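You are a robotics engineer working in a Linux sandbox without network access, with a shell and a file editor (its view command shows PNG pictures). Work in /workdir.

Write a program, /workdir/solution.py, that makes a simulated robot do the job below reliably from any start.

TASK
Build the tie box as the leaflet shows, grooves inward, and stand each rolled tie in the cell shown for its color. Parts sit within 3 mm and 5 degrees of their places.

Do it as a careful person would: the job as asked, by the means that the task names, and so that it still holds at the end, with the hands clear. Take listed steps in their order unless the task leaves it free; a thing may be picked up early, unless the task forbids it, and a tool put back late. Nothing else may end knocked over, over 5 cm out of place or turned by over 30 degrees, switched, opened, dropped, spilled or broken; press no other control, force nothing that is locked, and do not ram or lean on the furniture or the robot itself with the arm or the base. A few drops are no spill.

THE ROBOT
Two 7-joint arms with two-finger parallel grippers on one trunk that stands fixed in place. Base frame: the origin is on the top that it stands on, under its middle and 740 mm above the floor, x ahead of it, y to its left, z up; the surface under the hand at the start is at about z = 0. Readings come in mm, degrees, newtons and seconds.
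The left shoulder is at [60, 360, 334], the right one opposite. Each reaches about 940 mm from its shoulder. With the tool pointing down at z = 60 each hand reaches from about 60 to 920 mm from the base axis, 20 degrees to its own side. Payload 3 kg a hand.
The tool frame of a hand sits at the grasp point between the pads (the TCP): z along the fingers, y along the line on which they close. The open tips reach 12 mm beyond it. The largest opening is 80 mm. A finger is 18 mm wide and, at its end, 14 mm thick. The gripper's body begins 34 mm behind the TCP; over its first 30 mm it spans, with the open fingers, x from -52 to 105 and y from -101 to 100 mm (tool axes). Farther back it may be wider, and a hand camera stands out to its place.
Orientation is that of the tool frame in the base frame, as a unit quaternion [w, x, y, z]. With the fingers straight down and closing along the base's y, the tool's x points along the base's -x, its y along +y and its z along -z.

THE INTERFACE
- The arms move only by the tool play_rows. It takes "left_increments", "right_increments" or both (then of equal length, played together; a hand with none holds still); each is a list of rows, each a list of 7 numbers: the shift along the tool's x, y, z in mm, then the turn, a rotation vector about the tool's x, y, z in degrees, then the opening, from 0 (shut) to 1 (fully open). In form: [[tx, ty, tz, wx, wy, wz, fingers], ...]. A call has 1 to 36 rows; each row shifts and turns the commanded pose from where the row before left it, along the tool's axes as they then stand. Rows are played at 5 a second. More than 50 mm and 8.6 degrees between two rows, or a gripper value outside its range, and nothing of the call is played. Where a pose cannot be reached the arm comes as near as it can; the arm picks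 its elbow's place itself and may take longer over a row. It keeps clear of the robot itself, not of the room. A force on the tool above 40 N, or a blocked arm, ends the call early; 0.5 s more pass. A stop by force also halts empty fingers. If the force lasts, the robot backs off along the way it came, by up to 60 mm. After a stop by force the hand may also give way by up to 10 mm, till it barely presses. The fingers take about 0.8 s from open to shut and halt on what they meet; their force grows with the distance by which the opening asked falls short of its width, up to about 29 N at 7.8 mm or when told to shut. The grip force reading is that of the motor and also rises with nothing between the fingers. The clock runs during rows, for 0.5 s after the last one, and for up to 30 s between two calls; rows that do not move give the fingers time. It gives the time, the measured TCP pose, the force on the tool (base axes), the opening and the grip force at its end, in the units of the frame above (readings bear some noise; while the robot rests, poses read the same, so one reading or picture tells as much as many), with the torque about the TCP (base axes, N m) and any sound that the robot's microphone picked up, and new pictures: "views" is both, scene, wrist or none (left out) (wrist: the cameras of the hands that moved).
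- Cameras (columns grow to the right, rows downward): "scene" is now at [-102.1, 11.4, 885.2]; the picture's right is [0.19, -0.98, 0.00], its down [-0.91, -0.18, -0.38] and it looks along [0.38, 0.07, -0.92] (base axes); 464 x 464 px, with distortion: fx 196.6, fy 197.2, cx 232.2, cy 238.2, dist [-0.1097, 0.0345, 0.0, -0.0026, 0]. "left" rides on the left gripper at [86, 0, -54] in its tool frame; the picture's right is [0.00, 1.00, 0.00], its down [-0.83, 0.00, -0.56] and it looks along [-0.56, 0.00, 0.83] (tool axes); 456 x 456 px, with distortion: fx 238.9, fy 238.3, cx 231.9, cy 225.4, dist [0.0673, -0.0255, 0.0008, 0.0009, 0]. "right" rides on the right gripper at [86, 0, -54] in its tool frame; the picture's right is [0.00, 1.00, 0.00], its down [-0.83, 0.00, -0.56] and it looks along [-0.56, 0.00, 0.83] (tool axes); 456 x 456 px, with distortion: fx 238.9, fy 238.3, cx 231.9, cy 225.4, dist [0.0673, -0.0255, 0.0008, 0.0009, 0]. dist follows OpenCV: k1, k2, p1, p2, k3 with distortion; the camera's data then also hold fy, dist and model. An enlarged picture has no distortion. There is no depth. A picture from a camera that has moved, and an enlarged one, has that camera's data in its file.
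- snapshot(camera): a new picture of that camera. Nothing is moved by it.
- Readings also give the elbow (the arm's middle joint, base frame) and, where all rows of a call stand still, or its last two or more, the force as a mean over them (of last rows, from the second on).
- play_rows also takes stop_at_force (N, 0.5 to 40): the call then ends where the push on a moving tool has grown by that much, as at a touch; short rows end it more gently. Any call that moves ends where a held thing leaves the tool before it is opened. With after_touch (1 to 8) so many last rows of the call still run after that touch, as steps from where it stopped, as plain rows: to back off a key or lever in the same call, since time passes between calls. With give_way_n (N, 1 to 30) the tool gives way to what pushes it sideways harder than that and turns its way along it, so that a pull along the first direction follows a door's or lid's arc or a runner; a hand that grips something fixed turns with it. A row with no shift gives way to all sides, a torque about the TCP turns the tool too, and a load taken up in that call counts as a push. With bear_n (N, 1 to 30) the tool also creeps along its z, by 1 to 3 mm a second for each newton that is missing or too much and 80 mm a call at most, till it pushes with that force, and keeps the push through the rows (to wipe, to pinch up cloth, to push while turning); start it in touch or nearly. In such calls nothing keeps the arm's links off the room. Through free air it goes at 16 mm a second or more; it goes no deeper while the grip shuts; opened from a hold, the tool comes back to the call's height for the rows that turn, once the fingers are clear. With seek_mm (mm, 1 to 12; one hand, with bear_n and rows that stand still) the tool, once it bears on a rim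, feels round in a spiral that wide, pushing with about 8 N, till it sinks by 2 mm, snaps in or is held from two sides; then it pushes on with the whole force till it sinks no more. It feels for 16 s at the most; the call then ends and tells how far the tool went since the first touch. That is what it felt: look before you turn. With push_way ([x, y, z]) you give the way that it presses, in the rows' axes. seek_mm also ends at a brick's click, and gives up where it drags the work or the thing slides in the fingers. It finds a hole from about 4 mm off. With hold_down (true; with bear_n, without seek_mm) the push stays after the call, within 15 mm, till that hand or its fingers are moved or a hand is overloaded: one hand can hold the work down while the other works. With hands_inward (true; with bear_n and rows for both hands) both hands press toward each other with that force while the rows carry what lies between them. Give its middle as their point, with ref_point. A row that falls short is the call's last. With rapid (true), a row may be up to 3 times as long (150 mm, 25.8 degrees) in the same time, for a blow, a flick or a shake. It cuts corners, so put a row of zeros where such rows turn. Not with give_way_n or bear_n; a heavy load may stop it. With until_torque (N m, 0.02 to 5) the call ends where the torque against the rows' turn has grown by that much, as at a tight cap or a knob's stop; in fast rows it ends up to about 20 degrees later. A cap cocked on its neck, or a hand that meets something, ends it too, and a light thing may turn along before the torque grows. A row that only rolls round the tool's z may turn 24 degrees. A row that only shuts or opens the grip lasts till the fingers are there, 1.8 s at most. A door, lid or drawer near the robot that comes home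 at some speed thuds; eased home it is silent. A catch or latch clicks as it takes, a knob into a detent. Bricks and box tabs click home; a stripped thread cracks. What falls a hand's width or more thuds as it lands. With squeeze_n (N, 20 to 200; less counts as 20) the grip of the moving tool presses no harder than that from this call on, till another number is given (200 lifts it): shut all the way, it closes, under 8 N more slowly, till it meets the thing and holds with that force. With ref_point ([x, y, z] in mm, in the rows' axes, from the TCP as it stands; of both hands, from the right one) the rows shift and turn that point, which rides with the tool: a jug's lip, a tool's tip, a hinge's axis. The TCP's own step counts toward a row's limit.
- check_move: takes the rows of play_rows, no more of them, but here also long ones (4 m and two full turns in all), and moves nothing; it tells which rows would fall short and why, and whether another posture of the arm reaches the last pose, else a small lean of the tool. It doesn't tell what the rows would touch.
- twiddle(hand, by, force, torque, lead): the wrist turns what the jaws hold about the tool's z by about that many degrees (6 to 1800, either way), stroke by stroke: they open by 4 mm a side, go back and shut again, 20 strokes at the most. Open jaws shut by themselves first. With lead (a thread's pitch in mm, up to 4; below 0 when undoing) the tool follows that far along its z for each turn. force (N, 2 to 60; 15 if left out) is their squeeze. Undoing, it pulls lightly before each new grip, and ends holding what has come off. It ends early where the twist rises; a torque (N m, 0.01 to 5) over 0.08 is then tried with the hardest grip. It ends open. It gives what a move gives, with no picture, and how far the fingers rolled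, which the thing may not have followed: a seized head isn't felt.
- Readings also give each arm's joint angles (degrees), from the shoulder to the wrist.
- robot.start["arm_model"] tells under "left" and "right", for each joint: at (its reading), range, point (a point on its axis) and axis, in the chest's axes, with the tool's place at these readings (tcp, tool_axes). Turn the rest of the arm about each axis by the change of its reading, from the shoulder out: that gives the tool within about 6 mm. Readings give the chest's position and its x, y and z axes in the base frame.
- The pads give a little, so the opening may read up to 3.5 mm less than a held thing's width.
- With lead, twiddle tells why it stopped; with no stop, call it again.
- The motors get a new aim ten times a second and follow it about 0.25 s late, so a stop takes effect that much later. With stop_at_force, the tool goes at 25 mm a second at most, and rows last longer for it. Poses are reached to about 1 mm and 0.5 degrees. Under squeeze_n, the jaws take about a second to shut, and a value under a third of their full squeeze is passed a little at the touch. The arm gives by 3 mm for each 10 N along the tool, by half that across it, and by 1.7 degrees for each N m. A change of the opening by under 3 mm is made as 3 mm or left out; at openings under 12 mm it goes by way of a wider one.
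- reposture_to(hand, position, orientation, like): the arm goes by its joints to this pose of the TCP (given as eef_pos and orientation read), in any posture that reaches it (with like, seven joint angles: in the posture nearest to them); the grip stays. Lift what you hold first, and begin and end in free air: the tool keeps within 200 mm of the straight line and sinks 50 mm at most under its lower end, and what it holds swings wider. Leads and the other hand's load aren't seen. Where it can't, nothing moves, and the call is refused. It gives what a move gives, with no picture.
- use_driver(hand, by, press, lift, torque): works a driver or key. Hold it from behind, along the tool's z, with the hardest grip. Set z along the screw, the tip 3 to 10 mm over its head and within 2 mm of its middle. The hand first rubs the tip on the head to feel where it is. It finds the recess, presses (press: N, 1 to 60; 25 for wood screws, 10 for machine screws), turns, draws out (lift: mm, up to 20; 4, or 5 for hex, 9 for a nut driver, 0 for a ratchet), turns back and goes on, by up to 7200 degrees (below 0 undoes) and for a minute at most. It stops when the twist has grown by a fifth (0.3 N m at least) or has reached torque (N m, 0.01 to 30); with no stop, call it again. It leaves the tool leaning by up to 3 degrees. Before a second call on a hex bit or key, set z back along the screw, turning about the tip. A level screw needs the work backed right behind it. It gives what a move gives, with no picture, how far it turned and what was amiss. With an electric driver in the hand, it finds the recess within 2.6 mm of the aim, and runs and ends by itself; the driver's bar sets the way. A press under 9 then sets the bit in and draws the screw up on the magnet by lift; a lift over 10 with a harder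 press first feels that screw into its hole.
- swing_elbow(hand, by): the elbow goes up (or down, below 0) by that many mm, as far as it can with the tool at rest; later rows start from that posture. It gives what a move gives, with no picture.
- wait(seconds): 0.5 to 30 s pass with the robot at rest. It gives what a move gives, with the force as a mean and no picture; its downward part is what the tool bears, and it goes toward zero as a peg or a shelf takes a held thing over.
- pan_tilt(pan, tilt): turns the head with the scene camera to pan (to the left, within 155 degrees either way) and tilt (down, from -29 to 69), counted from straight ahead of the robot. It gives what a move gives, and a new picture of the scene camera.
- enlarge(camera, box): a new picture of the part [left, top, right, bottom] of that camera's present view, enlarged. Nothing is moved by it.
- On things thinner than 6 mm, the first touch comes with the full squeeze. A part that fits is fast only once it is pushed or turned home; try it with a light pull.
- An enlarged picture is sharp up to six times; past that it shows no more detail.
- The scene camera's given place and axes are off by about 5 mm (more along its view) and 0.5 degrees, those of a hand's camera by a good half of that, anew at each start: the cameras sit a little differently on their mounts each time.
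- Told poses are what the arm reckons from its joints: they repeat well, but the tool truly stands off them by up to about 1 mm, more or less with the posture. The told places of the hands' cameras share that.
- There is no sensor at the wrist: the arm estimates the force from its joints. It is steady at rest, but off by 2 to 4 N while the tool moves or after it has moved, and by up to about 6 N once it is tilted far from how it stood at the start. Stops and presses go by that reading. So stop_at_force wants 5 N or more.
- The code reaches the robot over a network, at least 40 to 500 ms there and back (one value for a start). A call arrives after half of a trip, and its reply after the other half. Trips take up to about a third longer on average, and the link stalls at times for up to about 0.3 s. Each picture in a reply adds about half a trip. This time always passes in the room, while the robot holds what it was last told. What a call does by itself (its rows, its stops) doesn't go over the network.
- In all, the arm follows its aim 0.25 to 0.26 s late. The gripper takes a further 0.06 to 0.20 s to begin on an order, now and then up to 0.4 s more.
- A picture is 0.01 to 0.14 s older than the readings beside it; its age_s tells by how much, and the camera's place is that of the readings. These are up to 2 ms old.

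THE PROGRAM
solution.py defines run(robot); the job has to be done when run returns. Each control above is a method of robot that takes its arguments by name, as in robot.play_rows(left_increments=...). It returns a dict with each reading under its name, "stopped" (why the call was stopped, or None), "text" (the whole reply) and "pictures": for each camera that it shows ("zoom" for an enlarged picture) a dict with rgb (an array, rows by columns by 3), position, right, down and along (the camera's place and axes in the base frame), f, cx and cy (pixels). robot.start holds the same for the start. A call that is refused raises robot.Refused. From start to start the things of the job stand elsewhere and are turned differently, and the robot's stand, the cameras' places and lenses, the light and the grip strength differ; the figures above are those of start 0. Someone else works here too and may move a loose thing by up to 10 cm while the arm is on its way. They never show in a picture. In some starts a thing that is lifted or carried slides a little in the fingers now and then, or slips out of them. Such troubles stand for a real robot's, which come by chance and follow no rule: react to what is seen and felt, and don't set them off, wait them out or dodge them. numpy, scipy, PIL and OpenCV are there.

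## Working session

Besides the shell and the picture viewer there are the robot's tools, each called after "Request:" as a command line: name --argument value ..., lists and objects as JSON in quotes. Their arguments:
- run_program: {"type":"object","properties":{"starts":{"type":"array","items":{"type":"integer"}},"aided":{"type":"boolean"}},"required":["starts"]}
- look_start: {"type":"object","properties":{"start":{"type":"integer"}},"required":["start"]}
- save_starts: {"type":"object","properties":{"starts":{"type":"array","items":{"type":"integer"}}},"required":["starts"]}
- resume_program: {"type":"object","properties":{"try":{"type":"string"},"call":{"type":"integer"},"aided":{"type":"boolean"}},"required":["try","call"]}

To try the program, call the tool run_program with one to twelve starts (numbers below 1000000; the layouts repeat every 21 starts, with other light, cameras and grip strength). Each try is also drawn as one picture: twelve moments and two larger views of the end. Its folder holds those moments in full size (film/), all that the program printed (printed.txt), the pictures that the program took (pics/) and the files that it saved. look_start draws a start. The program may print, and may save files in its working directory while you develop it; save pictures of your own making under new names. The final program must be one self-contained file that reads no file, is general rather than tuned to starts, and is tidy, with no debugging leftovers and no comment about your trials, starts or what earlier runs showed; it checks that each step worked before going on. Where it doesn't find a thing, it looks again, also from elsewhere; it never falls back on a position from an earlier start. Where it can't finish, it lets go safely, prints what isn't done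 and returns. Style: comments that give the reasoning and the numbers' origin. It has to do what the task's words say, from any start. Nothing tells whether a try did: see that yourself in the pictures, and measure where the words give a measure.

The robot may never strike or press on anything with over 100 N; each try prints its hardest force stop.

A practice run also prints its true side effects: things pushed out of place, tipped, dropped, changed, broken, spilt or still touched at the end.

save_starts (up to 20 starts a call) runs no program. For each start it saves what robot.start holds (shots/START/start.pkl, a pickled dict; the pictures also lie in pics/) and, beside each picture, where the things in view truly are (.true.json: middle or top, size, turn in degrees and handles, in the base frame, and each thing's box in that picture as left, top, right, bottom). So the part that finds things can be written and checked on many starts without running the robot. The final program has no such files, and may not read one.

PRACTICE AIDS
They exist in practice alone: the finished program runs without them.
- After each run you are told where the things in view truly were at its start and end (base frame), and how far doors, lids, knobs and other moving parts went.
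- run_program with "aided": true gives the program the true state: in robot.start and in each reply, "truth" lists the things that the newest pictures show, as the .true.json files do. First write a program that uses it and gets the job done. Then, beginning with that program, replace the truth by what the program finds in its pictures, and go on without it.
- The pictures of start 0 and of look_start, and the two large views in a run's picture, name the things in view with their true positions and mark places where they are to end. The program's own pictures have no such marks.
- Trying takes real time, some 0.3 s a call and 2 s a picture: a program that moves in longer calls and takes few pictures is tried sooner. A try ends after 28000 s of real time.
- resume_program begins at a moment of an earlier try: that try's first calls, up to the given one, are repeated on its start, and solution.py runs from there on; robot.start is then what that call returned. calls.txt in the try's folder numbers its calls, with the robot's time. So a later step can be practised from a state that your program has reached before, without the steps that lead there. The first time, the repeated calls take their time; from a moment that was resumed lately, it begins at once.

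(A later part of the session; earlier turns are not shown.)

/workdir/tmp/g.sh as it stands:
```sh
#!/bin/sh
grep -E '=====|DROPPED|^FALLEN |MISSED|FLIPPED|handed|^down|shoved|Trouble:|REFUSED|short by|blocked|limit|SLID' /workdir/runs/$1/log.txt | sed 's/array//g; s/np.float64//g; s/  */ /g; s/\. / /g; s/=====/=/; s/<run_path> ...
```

Request:
run_program --starts '[41,62,74,75,76,77,78,79,80,81,82,83]'

```text
start 41: the program ran to its end; ended at 1012 s after 715 calls; force stops 0; side effects: none; picture: runs/043_start41/film.png
truly, at the start (base frame, mm): tie box base middle [233.0, 252.0, 16.0], turned -88.0 degrees; corner post middle [60.0, 215.0, 30.0], turned -10.0 degrees; corner post middle [398.0, 258.0, 30.0], turned 86.0 degrees; corner post middle [414.0, 149.0, 30.0], turned 116.0 degrees; corner post middle [50.0, 137.0, 30.0], turned 52.0 degrees; long wall middle [182.0, 673.0, 33.0], turned -25.0 degrees; long wall middle [167.0, 640.0, 33.0], turned -25.0 degrees; long divider middle [151.0, 608.0, 31.0], turned -25.0 degrees; short wall middle [136.0, 575.0, 33.0], turned -25.0 degrees; short wall middle [120.0, 543.0, 33.0], turned -25.0 degrees; cross divider middle [105.0, 510.0, 31.0], turned -25.0 degrees; red silk tie middle [314.0, 7.0, 38.0], turned -71.0 degrees; blue silk tie middle [404.0, -127.0, 38.0], turned -30.0 degrees; yellow silk tie middle [64.0, -98.0, 38.0], turned 48.0 degrees; green silk tie middle [257.0, -172.0, 38.0], turned 40.0 degrees; purple silk tie middle [108.0, 1.0, 38.0], turned 124.0 degrees
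truly, at the end (base frame, mm): tie box base middle [293.0, 106.0, 16.0], turned -89.0 degrees; corner post middle [368.0, -1.0, 48.0], turned 91.0 degrees; corner post middle [222.0, -4.0, 48.0], turned 1.0 degrees; corner post middle [364.0, 216.0, 48.0], turned -178.0 degrees; corner post middle [217.0, 213.0, 48.0], turned -90.0 degrees; long wall middle [366.0, 107.0, 43.0], turned 91.0 degrees; long wall middle [220.0, 104.0, 43.0], turned -89.0 degrees; long divider middle [293.0, 105.0, 41.0], turned 91.0 degrees; short wall middle [290.0, 214.0, 43.0], turned -179.0 degrees; short wall middle [296.0, -3.0, 43.0], turned 1.0 degrees; cross divider middle [294.0, 70.0, 41.0], turned -179.0 degrees; cross divider middle [293.0, 141.0, 41.0], turned -179.0 degrees; red silk tie middle [256.0, 175.0, 56.0], turned -55.0 degrees; blue silk tie middle [258.0, 105.0, 56.0], turned 151.0 degrees; yellow silk tie middle [258.0, 34.0, 56.0], turned 124.0 degrees; green silk tie middle [326.0, 177.0, 56.0], turned 26.0 degrees
the right arm cannot go there: it falls short; looking again
The box is built and each tie stands in its cell.

start 62: the program ran to its end; ended at 1165 s after 767 calls; force stops 0; side effects: none; picture: runs/043_start62/film.png
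truly, at the start (base frame, mm): tie box base middle [233.0, 252.0, 16.0], turned -88.0 degrees; corner post middle [60.0, 215.0, 30.0], turned -10.0 degrees; corner post middle [398.0, 258.0, 30.0], turned 86.0 degrees; corner post middle [414.0, 149.0, 30.0], turned 116.0 degrees; corner post middle [50.0, 137.0, 30.0], turned 52.0 degrees; long wall middle [182.0, 673.0, 33.0], turned -25.0 degrees; long wall middle [167.0, 640.0, 33.0], turned -25.0 degrees; long divider middle [151.0, 608.0, 31.0], turned -25.0 degrees; short wall middle [136.0, 575.0, 33.0], turned -25.0 degrees; short wall middle [120.0, 543.0, 33.0], turned -25.0 degrees; cross divider middle [105.0, 510.0, 31.0], turned -25.0 degrees; cross divider middle [90.0, 478.0, 31.0], turned -25.0 degrees; red silk tie middle [314.0, 7.0, 38.0], turned -71.0 degrees; blue silk tie middle [404.0, -127.0, 38.0], turned -30.0 degrees; yellow silk tie middle [64.0, -98.0, 38.0], turned 48.0 degrees; green silk tie middle [257.0, -172.0, 38.0], turned 40.0 degrees
truly, at the end (base frame, mm): tie box base middle [292.0, 108.0, 16.0], turned -90.0 degrees; corner post middle [219.0, 216.0, 48.0], turned -90.0 degrees; corner post middle [366.0, -1.0, 48.0], turned 90.0 degrees; corner post middle [219.0, -2.0, 48.0], turned 0.0 degrees; corner post middle [365.0, 216.0, 48.0], turned -180.0 degrees; long wall middle [365.0, 107.0, 43.0], turned 90.0 degrees; long wall middle [219.0, 107.0, 43.0], turned -90.0 degrees; long divider middle [293.0, 107.0, 41.0], turned 90.0 degrees; short wall middle [291.0, 216.0, 43.0], turned -180.0 degrees; short wall middle [293.0, -1.0, 43.0], turned 0.0 degrees; cross divider middle [293.0, 72.0, 41.0], turned -180.0 degrees; cross divider middle [293.0, 142.0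, 41.0], turned -180.0 degrees; red silk tie middle [256.0, 179.0, 56.0], turned -160.0 degrees; blue silk tie middle [257.0, 108.0, 56.0], turned 120.0 degrees; yellow silk tie middle [256.0, 35.0, 56.0], turned 124.0 degrees; green silk tie middle [327.0, 178.0, 56.0], turned 40.0 degrees
the right arm cannot go there: it falls short; looking again
the right arm was stopped: stopped in row 3 (right hand): the held thing left the tool; the commanded pose is now the measured one; looking again
The box is built and each tie stands in its cell.

start 74: the program ran to its end; ended at 1046 s after 675 calls; force stops 0; side effects: none; picture: runs/043_start74/film.png
truly, at the start (base frame, mm): tie box base middle [296.0, 228.0, 16.0], turned -7.0 degrees; corner post middle [443.0, 0.0, 30.0], turned 79.0 degrees; corner post middle [126.0, 102.0, 30.0], turned -77.0 degrees; corner post middle [188.0, 34.0, 30.0], turned -146.0 degrees; long wall middle [312.0, 594.0, 33.0], turned -2.0 degrees; long wall middle [311.0, 558.0, 33.0], turned -2.0 degrees; long divider middle [310.0, 522.0, 31.0], turned -2.0 degrees; short wall middle [309.0, 486.0, 33.0], turned -2.0 degrees; short wall middle [308.0, 450.0, 33.0], turned -2.0 degrees; cross divider middle [306.0, 414.0, 31.0], turned -2.0 degrees; cross divider middle [305.0, 378.0, 31.0], turned -2.0 degrees; red silk tie middle [348.0, 32.0, 38.0], turned 157.0 degrees; blue silk tie middle [101.0, -191.0, 38.0], turned -11.0 degrees; yellow silk tie middle [277.0, -178.0, 38.0], turned -12.0 degrees; green silk tie middle [232.0, -308.0, 38.0], turned -43.0 degrees; purple silk tie middle [212.0, -42.0, 38.0], turned 98.0 degrees
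truly, at the end (base frame, mm): tie box base middle [331.0, 210.0, 16.0], turned -6.0 degrees; corner post middle [447.0, 271.0, 48.0], turned 173.0 degrees; corner post middle [231.0, 294.0, 48.0], turned -95.0 degrees; corner post middle [216.0, 148.0, 48.0], turned -6.0 degrees; corner post middle [432.0, 126.0, 48.0], turned 84.0 degrees; long wall middle [339.0, 283.0, 43.0], turned 174.0 degrees; long wall middle [324.0, 137.0, 43.0], turned -6.0 degrees; long divider middle [331.0, 210.0, 41.0], turned -6.0 degrees; short wall middle [224.0, 221.0, 43.0], turned -96.0 degrees; short wall middle [439.0, 199.0, 43.0], turned 84.0 degrees; cross divider middle [367.0, 206.0, 41.0], turned -96.0 degrees; cross divider middle [296.0, 214.0, 41.0], turned -96.0 degrees; red silk tie middle [257.0, 182.0, 56.0], turned -54.0 degrees; blue silk tie middle [327.0, 175.0, 56.0], turned 148.0 degrees; yellow silk tie middle [398.0, 167.0, 56.0], turned 101.0 degrees; green silk tie middle [264.0, 252.0, 56.0], turned -124.0 degrees
the right arm was stopped: stopped (right hand): the held thing left the tool; the commanded pose is now the measured one; looking again
The box is built and each tie stands in its cell.

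start 75: the program ran to its end; ended at 882 s after 639 calls; force stops 0; side effects: none; picture: runs/043_start75/film.png
truly, at the start (base frame, mm): tie box base middle [234.0, 97.0, 16.0], turned -65.0 degrees; corner post middle [224.0, -184.0, 30.0], turned 23.0 degrees; corner post middle [430.0, -36.0, 30.0], turned 3.0 degrees; corner post middle [181.0, -120.0, 30.0], turned -56.0 degrees; corner post middle [78.0, -168.0, 30.0], turned 36.0 degrees; long wall middle [369.0, 515.0, 33.0], turned -30.0 degrees; long wall middle [351.0, 484.0, 33.0], turned -30.0 degrees; long divider middle [334.0, 453.0, 31.0], turned -30.0 degrees; short wall middle [316.0, 421.0, 33.0], turned -30.0 degrees; short wall middle [298.0, 390.0, 33.0], turned -30.0 degrees; cross divider middle [280.0, 359.0, 31.0], turned -30.0 degrees; cross divider middle [262.0, 328.0, 31.0], turned -30.0 degrees; red silk tie middle [373.0, -199.0, 38.0], turned 81.0 degrees; blue silk tie middle [247.0, -109.0, 38.0], turned 165.0 degrees; yellow silk tie middle [416.0, -319.0, 38.0], turned -160.0 degrees; green silk tie middle [119.0, -232.0, 38.0], turned -2.0 degrees
truly, at the end (base frame, mm): tie box base middle [233.0, 97.0, 16.0], turned -65.0 degrees; corner post middle [212.0, -32.0, 48.0], turned 25.0 degrees; corner post middle [255.0, 226.0, 48.0], turned -155.0 degrees; corner post middle [345.0, 29.0, 48.0], turned 115.0 degrees; corner post middle [122.0, 165.0, 48.0], turned -67.0 degrees; long wall middle [300.0, 127.0, 43.0], turned 115.0 degrees; long wall middle [167.0, 66.0, 43.0], turned -65.0 degrees; long divider middle [233.0, 96.0, 41.0], turned -65.0 degrees; short wall middle [188.0, 195.0, 43.0], turned -155.0 degrees; short wall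 middle [279.0, -2.0, 43.0], turned 25.0 degrees; cross divider middle [248.0, 64.0, 41.0], turned 25.0 degrees; cross divider middle [218.0, 129.0, 41.0], turned 25.0 degrees; red silk tie middle [172.0, 147.0, 56.0], turned 31.0 degrees; blue silk tie middle [201.0, 81.0, 56.0], turned -156.0 degrees; yellow silk tie middle [231.0, 19.0, 56.0], turned 135.0 degrees; green silk tie middle [235.0, 176.0, 56.0], turned -37.0 degrees
The box is built and each tie stands in its cell.

start 76: the program ran to its end; ended at 1062 s after 738 calls; force stops 0; side effects: none; picture: runs/043_start76/film.png
truly, at the start (base frame, mm): tie box base middle [274.0, 122.0, 16.0], turned -92.0 degrees; corner post middle [19.0, -138.0, 30.0], turned -123.0 degrees; corner post middle [375.0, -275.0, 30.0], turned -170.0 degrees; corner post middle [228.0, -284.0, 30.0], turned -48.0 degrees; corner post middle [370.0, -346.0, 30.0], turned -130.0 degrees; long wall middle [318.0, 503.0, 33.0], turned -23.0 degrees; long wall middle [304.0, 470.0, 33.0], turned -23.0 degrees; long divider middle [290.0, 436.0, 31.0], turned -23.0 degrees; short wall middle [277.0, 403.0, 33.0], turned -23.0 degrees; short wall middle [263.0, 370.0, 33.0], turned -23.0 degrees; cross divider middle [249.0, 337.0, 31.0], turned -23.0 degrees; cross divider middle [235.0, 304.0, 31.0], turned -23.0 degrees; red silk tie middle [491.0, -210.0, 38.0], turned -175.0 degrees; blue silk tie middle [299.0, -93.0, 38.0], turned 140.0 degrees; yellow silk tie middle [174.0, -152.0, 38.0], turned 73.0 degrees; green silk tie middle [45.0, 107.0, 38.0], turned 104.0 degrees
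truly, at the end (base frame, mm): tie box base middle [287.0, 94.0, 16.0], turned -91.0 degrees; corner post middle [362.0, 201.0, 48.0], turned 177.0 degrees; corner post middle [358.0, -17.0, 48.0], turned 89.0 degrees; corner post middle [211.0, -13.0, 48.0], turned -1.0 degrees; corner post middle [216.0, 204.0, 48.0], turned -93.0 degrees; long wall middle [213.0, 95.0, 43.0], turned -91.0 degrees; long wall middle [360.0, 91.0, 43.0], turned 89.0 degrees; long divider middle [286.0, 93.0, 41.0], turned -91.0 degrees; short wall middle [284.0, -15.0, 43.0], turned -1.0 degrees; short wall middle [289.0, 203.0, 43.0], turned 179.0 degrees; cross divider middle [287.0, 128.0, 41.0], turned -1.0 degrees; cross divider middle [285.0, 58.0, 41.0], turned 179.0 degrees; red silk tie middle [252.0, 165.0, 56.0], turned -71.0 degrees; blue silk tie middle [249.0, 95.0, 56.0], turned -60.0 degrees; yellow silk tie middle [248.0, 23.0, 56.0], turned 87.0 degrees; green silk tie middle [323.0, 164.0, 56.0], turned 103.0 degrees
the left arm cannot go there: it falls short; looking again
the left arm cannot go there: it falls short; looking again
The box is built and each tie stands in its cell.

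start 77: the program ran to its end; ended at 1117 s after 808 calls; force stops 1, the hardest at 40 N; side effects: none; picture: runs/043_start77/film.png
truly, at the start (base frame, mm): tie box base middle [287.0, 195.0, 16.0], turned -76.0 degrees; corner post middle [92.0, 26.0, 30.0], turned 114.0 degrees; corner post middle [393.0, -112.0, 30.0], turned 72.0 degrees; corner post middle [70.0, -205.0, 30.0], turned -127.0 degrees; corner post middle [337.0, -274.0, 30.0], turned -3.0 degrees; long wall middle [279.0, 626.0, 33.0], turned -3.0 degrees; long wall middle [277.0, 590.0, 33.0], turned -3.0 degrees; long divider middle [276.0, 554.0, 31.0], turned -3.0 degrees; short wall middle [274.0, 518.0, 33.0], turned -3.0 degrees; short wall middle [272.0, 482.0, 33.0], turned -3.0 degrees; cross divider middle [270.0, 446.0, 31.0], turned -3.0 degrees; cross divider middle [268.0, 410.0, 31.0], turned -3.0 degrees; red silk tie middle [60.0, 120.0, 38.0], turned 87.0 degrees; blue silk tie middle [-27.0, -113.0, 38.0], turned 131.0 degrees; yellow silk tie middle [243.0, -15.0, 38.0], turned 85.0 degrees; green silk tie middle [106.0, -107.0, 38.0], turned 78.0 degrees
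truly, at the end (base frame, mm): tie box base middle [274.0, 98.0, 16.0], turned -75.0 degrees; corner post middle [231.0, -26.0, 48.0], turned 15.0 degrees; corner post middle [175.0, 184.0, 48.0], turned -77.0 degrees; corner post middle [316.0, 222.0, 48.0], turned -164.0 degrees; corner post middle [372.0, 12.0, 48.0], turned 105.0 degrees; long wall middle [344.0, 116.0, 43.0], turned 105.0 degrees; long wall middle [203.0, 79.0, 43.0], turned -75.0 degrees; long divider middle [274.0, 97.0, 41.0], turned -75.0 degrees; short wall middle [246.0, 203.0, 43.0], turned -165.0 degrees; short wall middle [301.0, -7.0, 43.0], turned 15.0 degrees; cross divider middle [265.0, 132.0, 41.0], turned 15.0 degrees; cross divider middle [282.0, 63.0, 41.0], turned 15.0 degrees; red silk tie middle [221.0, 158.0, 56.0], turned 13.0 degrees; blue silk tie middle [239.0, 89.0, 56.0], turned 132.0 degrees; yellow silk tie middle [257.0, 20.0, 56.0], turned 101.0 degrees; green silk tie middle [290.0, 176.0, 56.0], turned -12.0 degrees
the left arm was stopped: stopped in row 3 (left hand): the held thing left the tool; the commanded pose is now the measured one; looking again
the right arm was stopped: stopped (right hand): the held thing left the tool; the commanded pose is now the measured one; looking again
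the left arm cannot go there: it found no way there; nothing moved; looking again
the left arm cannot go there: it found no way there; nothing moved; looking again
the left arm cannot go there: no way is free; looking again
The box is built and each tie stands in its cell.

start 78: the program ran to its end; ended at 1043 s after 687 calls; force stops 0; side effects: none; picture: runs/043_start78/film.png
truly, at the start (base frame, mm): tie box base middle [290.0, 200.0, 16.0], turned -90.0 degrees; corner post middle [421.0, 15.0, 30.0], turned 43.0 degrees; corner post middle [439.0, 178.0, 30.0], turned 24.0 degrees; corner post middle [124.0, -98.0, 30.0], turned 60.0 degrees; corner post middle [116.0, 73.0, 30.0], turned 114.0 degrees; long wall middle [302.0, 608.0, 33.0], turned -26.0 degrees; long wall middle [286.0, 575.0, 33.0], turned -26.0 degrees; long divider middle [270.0, 543.0, 31.0], turned -26.0 degrees; short wall middle [254.0, 511.0, 33.0], turned -26.0 degrees; short wall middle [238.0, 479.0, 33.0], turned -26.0 degrees; cross divider middle [222.0, 447.0, 31.0], turned -26.0 degrees; cross divider middle [206.0, 414.0, 31.0], turned -26.0 degrees; red silk tie middle [316.0, -3.0, 38.0], turned 44.0 degrees; blue silk tie middle [464.0, -198.0, 38.0], turned 4.0 degrees; yellow silk tie middle [209.0, -116.0, 38.0], turned 6.0 degrees; green silk tie middle [216.0, -2.0, 38.0], turned 17.0 degrees
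truly, at the end (base frame, mm): tie box base middle [320.0, 171.0, 16.0], turned -90.0 degrees; corner post middle [246.0, 280.0, 48.0], turned -90.0 degrees; corner post middle [392.0, 280.0, 48.0], turned -180.0 degrees; corner post middle [393.0, 63.0, 48.0], turned 90.0 degrees; corner post middle [247.0, 63.0, 48.0], turned 0.0 degrees; long wall middle [393.0, 172.0, 43.0], turned 90.0 degrees; long wall middle [247.0, 171.0, 43.0], turned -90.0 degrees; long divider middle [320.0, 172.0, 41.0], turned -90.0 degrees; short wall middle [319.0, 280.0, 43.0], turned -180.0 degrees; short wall middle [320.0, 62.0, 43.0], turned 0.0 degrees; cross divider middle [320.0, 136.0, 41.0], turned 0.0 degrees; cross divider middle [320.0, 207.0, 41.0], turned 0.0 degrees; red silk tie middle [284.0, 243.0, 56.0], turned 164.0 degrees; blue silk tie middle [284.0, 172.0, 56.0], turned 154.0 degrees; yellow silk tie middle [285.0, 100.0, 56.0], turned -84.0 degrees; green silk tie middle [355.0, 242.0, 56.0], turned -13.0 degrees
The box is built and each tie stands in its cell.

start 79: the program ran to its end; ended at 1694 s after 930 calls; force stops 0; side effects: none; picture: runs/043_start79/film.png
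truly, at the start (base frame, mm): tie box base middle [222.0, 293.0, 16.0], turned 89.0 degrees; corner post middle [189.0, 84.0, 30.0], turned -173.0 degrees; corner post middle [81.0, 184.0, 30.0], turned -16.0 degrees; corner post middle [349.0, -211.0, 30.0], turned 60.0 degrees; corner post middle [137.0, -161.0, 30.0], turned -132.0 degrees; long wall middle [262.0, 676.0, 33.0], turned 16.0 degrees; long wall middle [272.0, 641.0, 33.0], turned 16.0 degrees; long divider middle [282.0, 606.0, 31.0], turned 16.0 degrees; short wall middle [292.0, 572.0, 33.0], turned 16.0 degrees; short wall middle [302.0, 537.0, 33.0], turned 16.0 degrees; cross divider middle [311.0, 503.0, 31.0], turned 16.0 degrees; cross divider middle [321.0, 468.0, 31.0], turned 16.0 degrees; red silk tie middle [417.0, -91.0, 38.0], turned -95.0 degrees; blue silk tie middle [272.0, 85.0, 38.0], turned -52.0 degrees; yellow silk tie middle [227.0, -21.0, 38.0], turned -37.0 degrees; green silk tie middle [428.0, 11.0, 38.0], turned -107.0 degrees
truly, at the end (base frame, mm): tie box base middle [277.0, 115.0, 16.0], turned 88.0 degrees; corner post middle [208.0, 226.0, 48.0], turned -94.0 degrees; corner post middle [354.0, 221.0, 48.0], turned 178.0 degrees; corner post middle [199.0, 10.0, 48.0], turned -2.0 degrees; corner post middle [345.0, 4.0, 48.0], turned 88.0 degrees; long wall middle [350.0, 112.0, 43.0], turned 88.0 degrees; long wall middle [203.0, 118.0, 43.0], turned -92.0 degrees; long divider middle [276.0, 115.0, 41.0], turned -92.0 degrees; short wall middle [281.0, 224.0, 43.0], turned 178.0 degrees; short wall middle [272.0, 6.0, 43.0], turned -2.0 degrees; cross divider middle [274.0, 79.0, 41.0], turned -2.0 degrees; cross divider middle [278.0, 150.0, 41.0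], turned -2.0 degrees; red silk tie middle [310.0, 43.0, 56.0], turned 158.0 degrees; blue silk tie middle [312.0, 114.0, 56.0], turned 171.0 degrees; yellow silk tie middle [314.0, 185.0, 56.0], turned -39.0 degrees; green silk tie middle [237.0, 46.0, 56.0], turned 111.0 degrees
the left arm was stopped: stopped (left hand): the held thing left the tool; the commanded pose is now the measured one; looking again
the right arm was stopped: stopped (right hand): the held thing left the tool; the commanded pose is now the measured one; looking again
the right arm was stopped: stopped in row 3 (right hand): the held thing left the tool; the commanded pose is now the measured one; looking again
The box is built and each tie stands in its cell.

start 80: the program ran to its end; ended at 924 s after 657 calls; force stops 0; side effects: none; picture: runs/043_start80/film.png
truly, at the start (base frame, mm): tie box base middle [319.0, 154.0, 16.0], turned -90.0 degrees; corner post middle [187.0, -70.0, 30.0], turned 50.0 degrees; corner post middle [143.0, 26.0, 30.0], turned -178.0 degrees; corner post middle [257.0, -163.0, 30.0], turned -168.0 degrees; corner post middle [549.0, -185.0, 30.0], turned 34.0 degrees; long wall middle [362.0, 542.0, 33.0], turned -21.0 degrees; long wall middle [349.0, 508.0, 33.0], turned -21.0 degrees; long divider middle [336.0, 475.0, 31.0], turned -21.0 degrees; short wall middle [324.0, 441.0, 33.0], turned -21.0 degrees; short wall middle [311.0, 408.0, 33.0], turned -21.0 degrees; cross divider middle [298.0, 374.0, 31.0], turned -21.0 degrees; cross divider middle [285.0, 340.0, 31.0], turned -21.0 degrees; red silk tie middle [161.0, -252.0, 38.0], turned 94.0 degrees; blue silk tie middle [164.0, 92.0, 38.0], turned 31.0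 degrees; yellow silk tie middle [412.0, -399.0, 38.0], turned 114.0 degrees; green silk tie middle [187.0, -378.0, 38.0], turned -2.0 degrees
truly, at the end (base frame, mm): tie box base middle [319.0, 154.0, 16.0], turned -90.0 degrees; corner post middle [391.0, 46.0, 48.0], turned 90.0 degrees; corner post middle [245.0, 263.0, 48.0], turned -90.0 degrees; corner post middle [245.0, 46.0, 48.0], turned 0.0 degrees; corner post middle [392.0, 263.0, 48.0], turned -180.0 degrees; long wall middle [392.0, 154.0, 43.0], turned 90.0 degrees; long wall middle [245.0, 154.0, 43.0], turned -90.0 degrees; long divider middle [319.0, 154.0, 41.0], turned -90.0 degrees; short wall middle [318.0, 46.0, 43.0], turned 0.0 degrees; short wall middle [319.0, 263.0, 43.0], turned -180.0 degrees; cross divider middle [319.0, 189.0, 41.0], turned 0.0 degrees; cross divider middle [318.0, 119.0, 41.0], turned -180.0 degrees; red silk tie middle [283.0, 226.0, 56.0], turned -41.0 degrees; blue silk tie middle [283.0, 155.0, 56.0], turned -164.0 degrees; yellow silk tie middle [283.0, 83.0, 56.0], turned 129.0 degrees; green silk tie middle [355.0, 224.0, 56.0], turned 42.0 degrees
The box is built and each tie stands in its cell.

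start 81: the program ran to its end; ended at 1294 s after 807 calls; force stops 0; side effects: none; picture: runs/043_start81/film.png
truly, at the start (base frame, mm): tie box base middle [319.0, 204.0, 16.0], turned -99.0 degrees; corner post middle [315.0, -49.0, 30.0], turned 90.0 degrees; corner post middle [416.0, -280.0, 30.0], turned 66.0 degrees; corner post middle [173.0, 145.0, 30.0], turned -100.0 degrees; corner post middle [164.0, -240.0, 30.0], turned -146.0 degrees; long wall middle [317.0, 603.0, 33.0], turned -22.0 degrees; long wall middle [303.0, 570.0, 33.0], turned -22.0 degrees; long divider middle [290.0, 537.0, 31.0], turned -22.0 degrees; short wall middle [276.0, 503.0, 33.0], turned -22.0 degrees; short wall middle [262.0, 470.0, 33.0], turned -22.0 degrees; cross divider middle [249.0, 437.0, 31.0], turned -22.0 degrees; cross divider middle [235.0, 404.0, 31.0], turned -22.0 degrees; red silk tie middle [232.0, -33.0, 38.0], turned -37.0 degrees; blue silk tie middle [396.0, -24.0, 38.0], turned -131.0 degrees; yellow silk tie middle [498.0, -247.0, 38.0], turned -180.0 degrees; green silk tie middle [399.0, -195.0, 38.0], turned 161.0 degrees
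truly, at the end (base frame, mm): tie box base middle [304.0, 180.0, 16.0], turned -99.0 degrees; corner post middle [393.0, 276.0, 48.0], turned 173.0 degrees; corner post middle [248.0, 299.0, 48.0], turned -99.0 degrees; corner post middle [214.0, 85.0, 48.0], turned -9.0 degrees; corner post middle [359.0, 62.0, 48.0], turned 81.0 degrees; long wall middle [377.0, 169.0, 43.0], turned 81.0 degrees; long wall middle [231.0, 191.0, 43.0], turned -99.0 degrees; long divider middle [302.0, 180.0, 41.0], turned 81.0 degrees; short wall middle [320.0, 287.0, 43.0], turned 171.0 degrees; short wall middle [286.0, 73.0, 43.0], turned -9.0 degrees; cross divider middle [308.0, 215.0, 41.0], turned -9.0 degrees; cross divider middle [297.0, 145.0, 41.0], turned -9.0 degrees; red silk tie middle [279.0, 256.0, 56.0], turned -120.0 degrees; blue silk tie middle [268.0, 186.0, 56.0], turned -95.0 degrees; yellow silk tie middle [257.0, 116.0, 56.0], turned 67.0 degrees; green silk tie middle [349.0, 245.0, 56.0], turned -128.0 degrees
the left arm was stopped: stopped in row 4 (left hand): the held thing left the tool; the commanded pose is now the measured one; looking again
the left arm was stopped: stopped (left hand): the held thing left the tool; the commanded pose is now the measured one; looking again
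the right arm was stopped: stopped (right hand): the held thing left the tool; the commanded pose is now the measured one; looking again
The box is built and each tie stands in its cell.

start 82: the program ran to its end; ended at 1085 s after 684 calls; force stops 0; side effects: none; picture: runs/043_start82/film.png
truly, at the start (base frame, mm): tie box base middle [330.0, 212.0, 16.0], turned -91.0 degrees; corner post middle [59.0, -242.0, 30.0], turned 6.0 degrees; corner post middle [88.0, -40.0, 30.0], turned 161.0 degrees; corner post middle [335.0, -221.0, 30.0], turned -41.0 degrees; corner post middle [312.0, 26.0, 30.0], turned 139.0 degrees; long wall middle [286.0, 634.0, 33.0], turned 15.0 degrees; long wall middle [295.0, 599.0, 33.0], turned 15.0 degrees; long divider middle [304.0, 564.0, 31.0], turned 15.0 degrees; short wall middle [314.0, 530.0, 33.0], turned 15.0 degrees; short wall middle [323.0, 495.0, 33.0], turned 15.0 degrees; cross divider middle [333.0, 460.0, 31.0], turned 15.0 degrees; cross divider middle [342.0, 425.0, 31.0], turned 15.0 degrees; red silk tie middle [353.0, -97.0, 38.0], turned 73.0 degrees; blue silk tie middle [160.0, 277.0, 38.0], turned -111.0 degrees; yellow silk tie middle [571.0, -195.0, 38.0], turned -172.0 degrees; green silk tie middle [433.0, 26.0, 38.0], turned 19.0 degrees
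truly, at the end (base frame, mm): tie box base middle [328.0, 213.0, 16.0], turned -92.0 degrees; corner post middle [260.0, 325.0, 48.0], turned -94.0 degrees; corner post middle [406.0, 319.0, 48.0], turned 179.0 degrees; corner post middle [397.0, 102.0, 48.0], turned 88.0 degrees; corner post middle [251.0, 108.0, 48.0], turned -2.0 degrees; long wall middle [401.0, 211.0, 43.0], turned 88.0 degrees; long wall middle [254.0, 217.0, 43.0], turned -92.0 degrees; long divider middle [327.0, 214.0, 41.0], turned -92.0 degrees; short wall middle [332.0, 322.0, 43.0], turned 177.0 degrees; short wall middle [323.0, 105.0, 43.0], turned -2.0 degrees; cross divider middle [326.0, 178.0, 41.0], turned -2.0 degrees; cross divider middle [329.0, 249.0, 41.0], turned -2.0 degrees; red silk tie middle [295.0, 286.0, 56.0], turned -139.0 degrees; blue silk tie middle [292.0, 216.0, 56.0], turned 126.0 degrees; yellow silk tie middle [289.0, 144.0, 56.0], turned 110.0 degrees; green silk tie middle [365.0, 281.0, 56.0], turned -149.0 degrees
the right arm cannot go there: it found no way there; nothing moved; looking again
The box is built and each tie stands in its cell.

start 83: the program ran to its end; ended at 1193 s after 807 calls; force stops 0; side effects: none; picture: runs/043_start83/film.png
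truly, at the start (base frame, mm): tie box base middle [233.0, 252.0, 16.0], turned -88.0 degrees; corner post middle [60.0, 215.0, 30.0], turned -10.0 degrees; corner post middle [398.0, 258.0, 30.0], turned 86.0 degrees; corner post middle [414.0, 149.0, 30.0], turned 116.0 degrees; corner post middle [50.0, 137.0, 30.0], turned 52.0 degrees; long wall middle [182.0, 673.0, 33.0], turned -25.0 degrees; long wall middle [167.0, 640.0, 33.0], turned -25.0 degrees; long divider middle [151.0, 608.0, 31.0], turned -25.0 degrees; short wall middle [136.0, 575.0, 33.0], turned -25.0 degrees; short wall middle [120.0, 543.0, 33.0], turned -25.0 degrees; cross divider middle [105.0, 510.0, 31.0], turned -25.0 degrees; cross divider middle [90.0, 478.0, 31.0], turned -25.0 degrees; red silk tie middle [314.0, 7.0, 38.0], turned -71.0 degrees; blue silk tie middle [404.0, -127.0, 38.0], turned -30.0 degrees; yellow silk tie middle [64.0, -98.0, 38.0], turned 48.0 degrees; green silk tie middle [257.0, -172.0, 38.0], turned 40.0 degrees
truly, at the end (base frame, mm): tie box base middle [294.0, 107.0, 16.0], turned -89.0 degrees; corner post middle [368.0, -1.0, 48.0], turned 90.0 degrees; corner post middle [365.0, 216.0, 48.0], turned -178.0 degrees; corner post middle [222.0, -2.0, 48.0], turned 1.0 degrees; corner post middle [219.0, 215.0, 48.0], turned -90.0 degrees; long wall middle [367.0, 108.0, 43.0], turned 91.0 degrees; long wall middle [221.0, 106.0, 43.0], turned -89.0 degrees; long divider middle [294.0, 107.0, 41.0], turned 91.0 degrees; short wall middle [292.0, 216.0, 43.0], turned -179.0 degrees; short wall middle [295.0, -2.0, 43.0], turned 1.0 degrees; cross divider middle [295.0, 71.0, 41.0], turned -179.0 degrees; cross divider middle [294.0, 142.0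, 41.0], turned -179.0 degrees; red silk tie middle [256.0, 178.0, 56.0], turned 141.0 degrees; blue silk tie middle [258.0, 107.0, 56.0], turned 151.0 degrees; yellow silk tie middle [257.0, 34.0, 56.0], turned 124.0 degrees; green silk tie middle [328.0, 178.0, 56.0], turned 56.0 degrees
the right arm cannot go there: it falls short; looking again
the left arm was stopped: stopped (left hand): the held thing left the tool; the commanded pose is now the measured one; looking again
The box is built and each tie stands in its cell.
```

```bash
cd /workdir && cat tmp/fin.py && python tmp/fin.py 043
```

```text
import sys,glob,re,numpy as np
for f in sorted(glob.glob(f'/workdir/runs/{sys.argv[1]}*/log.txt')):
    L=[l for l in open(f) if l.startswith('  seat')][-17:]
    v=np.array([re.search(r'\[(.*)\]',l)[1].split() for l in L],float); d=np.linalg.norm(v[:,:3],axis=1); a=np.linalg.norm(v[:,3:],axis=1)
    print(f.split('/')[-2],'max mm %.1f (%s) max deg %.1f (%s)'%(d.max(),' '.join(L[d.argmax()].split()[1:3]),a.max(),' '.join(L[a.argmax()].split()[1:3])))
043_start41 max mm 1.1 (green tie) max deg 0.8 (corner post)
043_start62 max mm 1.5 (purple tie) max deg 0.9 (corner post)
043_start74 max mm 1.1 (yellow tie) max deg 0.9 (corner post)
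043_start75 max mm 1.6 (blue tie) max deg 1.5 (corner post)
043_start76 max mm 1.7 (corner post) max deg 1.8 (corner post)
043_start77 max mm 1.4 (long divider) max deg 2.1 (corner post)
043_start78 max mm 1.5 (red tie) max deg 0.3 (corner post)
043_start79 max mm 1.4 (red tie) max deg 1.6 (corner post)
043_start80 max mm 1.1 (green tie) max deg 0.3 (corner post)
043_start81 max mm 1.8 (long wall) max deg 1.7 (corner post)
043_start82 max mm 1.6 (corner post) max deg 1.3 (corner post)
043_start83 max mm 1.6 (purple tie) max deg 1.2 (corner post)
```

View /workdir/runs/043_start79/film.png

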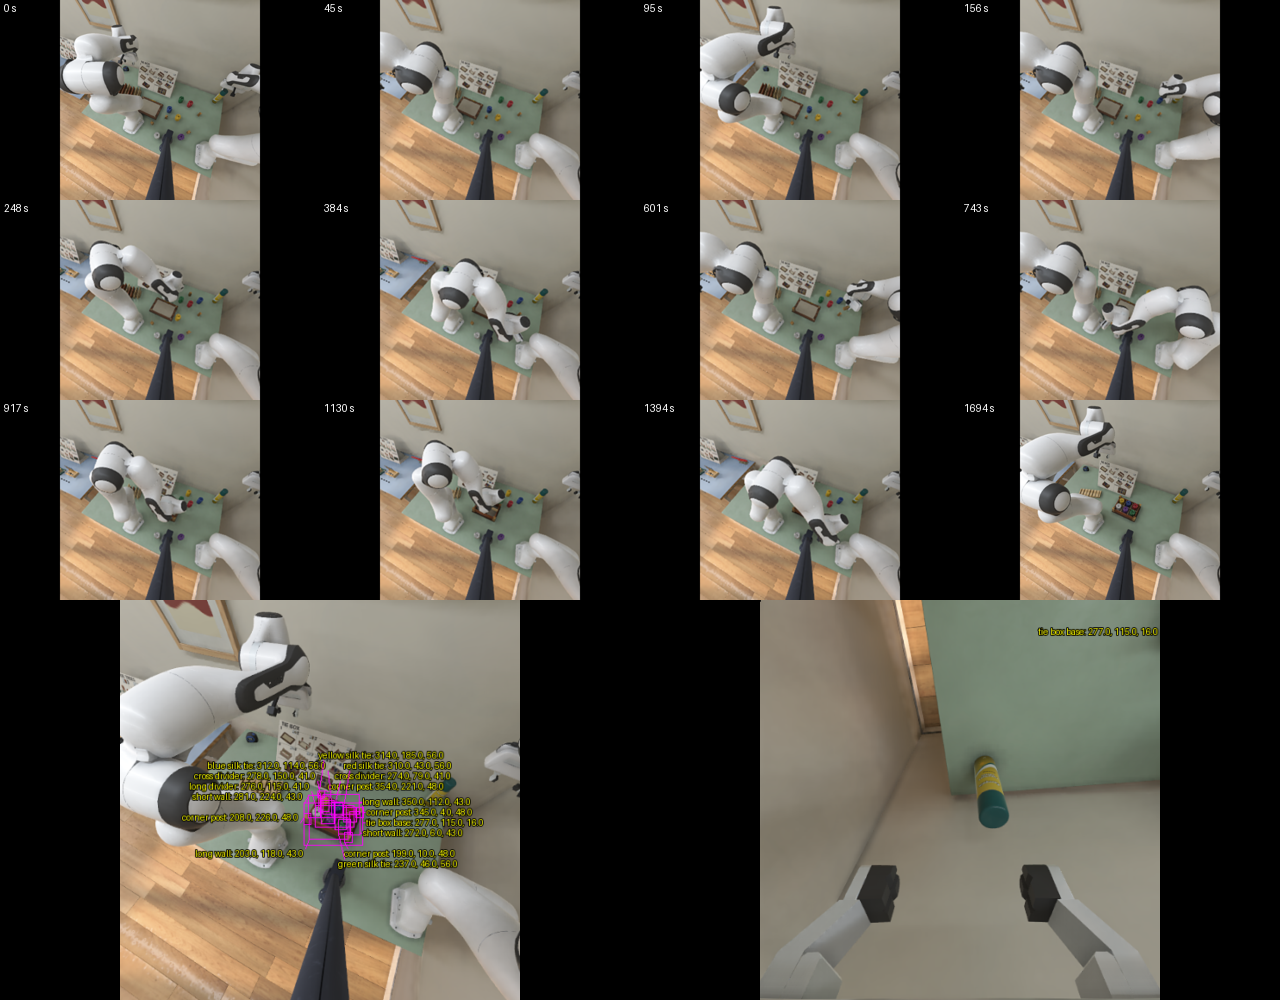

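```bash
cd /workdir && cp solution.py tmp/sol_043.py; tmp/g.sh 043_start77 130 | sed -n 1,70p; grep -n -i 'force' runs/043_start77/log.txt | grep -v 'has grown' | cut -c1-260 | head
```

```text
= slide [108.5 -73 0 ] [-13.53 -99.08 -0.01]
= set aside yellow tie ('left', 0, ([ 0., 0., 66.]), ([ 0., 0., -1.]))
= set down yellow tie left [ 320 -180.] -149.99999999999997 tilt 0
down [-0.11 -0.69 0.1 ] [ 0.3 -1.6 1.4]
= slide [108.5 -73 0 ] [-13.53 -99.08 -0.01]
= corner post left 1 lean 0 [ 0 0 51.] [108.5 73 ] [ 66 41 0 93 -0 46 -116.] [ 44 9 4 144 -1 27 -26.]
Trouble: the left arm was stopped: stopped in row 3 (left hand): the held thing left the tool; the commanded pose is now the measu
DROPPED corner post [ 337.9 -274.3 106.1]
= corner post left 1 lean 0 [ 0 0 51.] [108.5 73 ] [ 65 42 2 92 -2 47 -116.] [ 43 9 4 144 -1 27 -26.]
= corner post right 8 lean 0 [ 0 0 51.] [-108.5 -73 ] [ -31 14 62 152 -30 25 -194.] [ 76 20 2 126 -1 34 -26.]
Trouble: the right arm was stopped: stopped (right hand): the held thing left the tool; the commanded pose is now the measured one
DROPPED corner post [ 392.7 -112.3 140.2]
FALLEN corner post 0.88 (([ 463.63, -116.27, 12 ]), ([ 1., -0., -0.]), (-174.7559121411212))
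= set aside corner post ('right', 39, ([ 4.64, 0 , 48.87]), ([-0.93, 0 , -0.37]))
= set down corner post right [ 480 -300.] 90.0 tilt 0
down [ 0.02 0.25 -0.58] [ 1.7 -3 2 ]
= corner post right 1 lean 0 [ 0 0 51.] [-108.5 -73 ] [ 14 6 -5 152 2 22 97.] [ 76 20 2 126 -1 34 -26.]
= corner post left 69 lean 30 [ 0 0 54.] [108.5 -73 ] [ 93 -4 -14 164 68 31 40.] [ 69 15 -1 130 -4 65 -5.]
= corner post left 72 lean 30 [ 0 0 54.] [-108.5 73 ] [ 48 28 43 134 42 3 94.] [ 27 -5 -7 159 20 53 19.]
= long wall left 55 lean 10 [16 0 40.] [ 0 73.] [-78 -4 35 165 42 15 94.] [ 42 -4 -2 158 -10 35 -26.]
= long wall left 54 lean 20 [-16 0 40.] [ 0 -73.] [-39 -6 -5 163 -24 39 -26.] [ 57 -8 7 161 -4 47 -8.]
= short wall left 81 lean 10 [-5.5 0 40 ] [108.5 0 ] [ -74 -2 25 162 -147 -16 -83.] [ 54 4 3 151 -24 25 -86.]
= short wall left 123 lean 10 [19.5 0 40 ] [-108.5 0 ] [ -3 -14 -35 171 -28 32 -14.] [ 92 -3 -29 160 150 -23 106.]
= long divider left 52 lean 20 [-20.5 0 36 ] [0 0.] [-41 -8 0 168 -23 37 -23.] [ 53 -5 -1 158 -11 46 -14.]
= cross divider left 95 lean 30 [29 0 36.] [-35.5 0 ] [-12 -4 -3 163 -12 51 -8.] [ 24 -3 11 157 30 51 25.]
= cross divider left 82 lean 0 [15 0 36.] [35.5 0 ] [ -79 11 75 158 150 -22 -158.] [ 60 -4 -9 161 -1 23 67.]
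#602 reposture_to REFUSED it found no way there; nothing moved [ -55 -3.63 66.42 162.65 113.88 -2.26 -101.1 ]
= green tie left 36 lean 30 [ 0 0 69.] [-71 35.5] [ 78 13 -1 136 42 47 43.] [ 49 -15 -0 159 -22 61 -26.]
= purple tie left 17 lean 10 [ 0 0 67.04] [ 0 35.5] [ 74 20 -1 126 18 36 73.] [ 49 -13 -6 158 5 44 25.]
= white tie left 15 lean 0 [ 0 0 66.] [71 35.5] [ 53 16 -3 133 1 31 4.] [ 41 -6 9 153 2 34 19.]
#697 t948 rows l 10 [326.3 39 84 ] F [ 0.5 -1.8 2.1] T [ 0.03 0.1 -0.02] w 51.6 left joints allow a turn about the tool's z of: [2
= red tie right 24 lean 20 [ 0 0 68.05] [-71 -35.5] [ 89 16 -3 130 18 51 28.] [ 77 12 -8 129 34 41 73.]
= blue tie left 72 lean 30 [ 0 0 69.] [ 0 -35.5] [ 46 43 60 115 -35 79 22.] [ 43 -7 8 149 12 66 13.]
#732 reposture_to REFUSED it found no way there; nothing moved [ 20.46 26.4 77.24 122.98 -21.88 88.38 13.13]
#734 reposture_to REFUSED it found no way there; nothing moved [ 20.46 26.4 77.24 122.98 -21.88 88.38 13.13]
Trouble: the left arm cannot go there: it found no way there; nothing moved
= blue tie left 72 lean 30 [ 0 0 69.] [ 0 -35.5] [ 46 43 60 115 -35 79 22.] [ 43 -7 8 149 12 66 13.]
#742 reposture_to REFUSED it found no way there; nothing moved [ 30.84 26.98 72 116.96 -29.89 82.62 30.85]
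#745 reposture_to REFUSED it found no way there; nothing moved [ 30.84 26.98 72 116.96 -29.89 82.62 30.85]
Trouble: the left arm cannot go there: it found no way there; nothing moved
= blue tie left 72 lean 30 [ 0 0 69.] [ 0 -35.5] [ 46 43 60 115 -35 79 22.] [ 43 -7 8 149 12 66 13.]
Trouble: the left arm cannot go there: no way is free
= blue tie left 85 lean 20 [ 0 0 68.05] [ 0 -35.5] [ 17 57 76 132 -48 54 97.] [ 51 -13 2 156 10 56 16.]
= yellow tie left 15 lean 0 [ 0 0 66.] [ 71 -35.5] [ 65 26 -1 116 1 38 -71.] [ 65 -10 -5 157 -2 33 -59.]
1120:#697 t948 rows l 10 [326.3  39.   84. ] F [ 0.5 -1.8  2.1] T [ 0.03  0.1  -0.02] w 51.6 left joints allow a turn about the tool's z of: [270.0, -140.0] stopped in row 10 (left hand): the force on the tool passed its limit at 40 N (the readings are from af
```

```bash
cd /workdir && cat src/c_hand.py | sed -n 75,206p
```

```text
            side = np.clip(np.ptp(uv, axis=0).max() + 6, size / 6, size)    # nothing is gained beyond six times
            low = np.clip((uv.min(0) + uv.max(0) - side) / 2, 0, size - side)
        box = [int(v) for v in (*low, *(np.floor(low) + int(side)))]
        return Picture(self.robot.enlarge(camera=self.name, box=box)['pictures']['zoom'], self.correction, self.green)


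CAMERA = np.array([86., 0, -54])    # where a hand's camera sits in the tool frame


class Hand:
    """One arm with its gripper and camera.  Keeps track of the commanded pose, from which all rows count."""

    def __init__(self, robot, name):
        self.robot, self.name = robot, name
        self.arm = Arm(name, robot.start)
        self.camera = Camera(robot, name)
        self.read(robot.start)
        self.aim, self.opening, self.posture = self.pose, 80, None
        self.mount, self.shots = frame(CAMERA, self.pose[:3, :3].T @ self.camera.view.told[:3, :3]), 1
        self.trail = []                     # the postures by which the arm has come since it last stood in the open
        self.held, self.span = None, 0      # the thing in the jaws, and its width between the pads
        # Its pose in the tool frame: now, before it turned between the pads, and before it slid there.
        self.in_hand = self.gripped = self.taken = None
        self.slope_error = None    # how far it seems turned in the pictures when it is not
        # At rest the arm stands folded and high.  The left one turns well aside; a wall keeps the right one from that.
        self.rest = np.array([-110, -20, 0, 125, 0, 80, 0.] if name == 'left' else [-5, -36, 0, 135, 0, 80, 0.])

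    def read(self, reply):
        w, *xyz = reply[self.name + '_orientation']
        self.pose = frame(reply[self.name + '_eef_pos'], Rotation.from_quat([*xyz, w]).as_matrix())
        self.q = np.array(reply[self.name + '_joint angles'])
        self.width = reply[self.name + '_width']
        self.force = np.array(reply[self.name + '_wrist_force'])  #D
        self.stopped, self.text, self.time = reply['stopped'], reply['text'], reply['t']

    def spheres(self, q):
        hand = hand_spheres(self.width)
        return np.vstack([np.c_[self.arm.link_centres(q), LINK_RADII], np.c_[apply(self.arm.tool(q), hand[:, :3]), hand[:, 3]]])

    def shoot(self, points=None):
        """A picture.  The readings tell the tool's place better than it does, but it tells the axes more finely."""
        picture = self.camera.shoot(points, self.pose @ self.mount)
        picture.told[:3, 3] = apply(self.pose, CAMERA)
        picture.pose = picture.told @ self.camera.correction
        self.shots += 1
        self.mount = self.mount @ motion(difference(self.pose @ self.mount, picture.told) / self.shots)
        self.pose = picture.told @ inv(self.mount)
        return picture

    def rows(self, poses, step):
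        """Rows that lead in straight lines through the poses, at most `step` mm each."""
        rows, at = [], self.aim
        for goal in poses:
            v, start = difference(at, goal), at
            count = int(max(norm(v[:3]) / step, norm(v[3:]) / min(8, step / 3))) + 1
            for i in range(1, count + 1):
                to = start @ motion(v * i / count)
                rows.append([*map(float, difference(at, to)), self.opening / 80])
                at = to
        return rows

    def move(self, *poses, step=20, **options):
        """Goes through the poses; False if it ended at a touch that `stop_at_force` asked for."""
        rows = self.rows(poses, step)
        self.aim, self.posture = poses[-1], None
        for first in range(0, len(rows), 36):
            self.read(self.robot.play_rows(**{self.name + '_increments': rows[first:first + 36]}, **options))
            short = re.findall(r'short by ([\d.]+) mm and ([\d.]+) degrees', self.text)
            if self.stopped or short:
                self.aim = self.pose
            if self.stopped and options and re.search('as was asked|passed its limit', self.stopped):
                return False
            if self.stopped and 'left the tool' in self.stopped and not self.held:    # no news, or none for this hand
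                return self.move(*poses, step=step, **options)
            self.check_stop()
            if short and norm(difference(self.pose, poses[-1])) > 3:
                self.refuse(self.q, 'it falls short')
        return True

    def refuse(self, q, reason):
        """Gives up the present move, and keeps later plans away from the posture q."""
        self.arm.refused = np.vstack([self.arm.refused, q])
        raise Trouble(f'the {self.name} arm cannot go there: {reason}')

    def check_stop(self):
        if self.stopped and 'blocked' in self.stopped:
            self.refuse(self.q, self.stopped)
        if self.stopped:
            raise Trouble(f'the {self.name} arm was stopped: {self.stopped}')

    def bear_down(self, pose, **options):
        """Bears down with 7 N, well over the error of the force reading, and keeps that up on the way to the pose."""
        rows = self.rows([self.aim, self.aim, pose], 8)
        self.read(self.robot.play_rows(**{self.name + '_increments': rows}, bear_n=7, push_way=(-self.pose[2, :3]).tolist(), **options))
        self.aim = self.pose

    def trim(self, share):
        """Lets later moves make up for a share of the distance by which the hand has missed its aim."""
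        self.aim = self.aim @ motion(share * difference(self.aim, self.pose))

    def grip(self, opening):
        self.opening = float(np.clip(opening, 13, 80)) if opening else 0    # narrower ones go by way of a wide one
        self.move(self.aim, self.aim)

    def reposture(self, q, depth=0):
        """Turns the joints evenly to q, in parts short enough for the robot to take the direct way."""
        self.posture = None
        for part in np.linspace(self.q, q, int(np.abs(q - self.q).max() / (70, 22)[depth]) + 2)[1:]:
            T = self.arm.tool(part)
            x, y, z, w = Rotation.from_matrix(T[:3, :3]).as_quat()
            try:
                self.read(self.robot.reposture_to(hand=self.name, position=T[:3, 3].tolist(),
                                                  orientation=[float(v) for v in (w, x, y, z)], like=part.tolist()))
            except self.robot.Refused as refusal:
                if depth == 1:
                    self.refuse(part, refusal)
                self.reposture(part, depth + 1)
            self.aim = self.pose if self.stopped else T
            if self.stopped and 'left the tool' in self.stopped and not self.held:
                self.reposture(part, depth)
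            self.check_stop()

    def hold(self, thing, pose, span):
        self.held, self.span, self.slope_error = thing, span, None
        self.in_hand = self.gripped = self.taken = pose

    def has_lost_its_part(self):
        return self.held and self.width < self.span - 4    # the pads give by up to 3.5 mm

    def settle(self):
        """Lets the arm come to rest, since a picture is older than the pose that is told with it."""
        self.read(self.robot.wait(seconds=.7))
```

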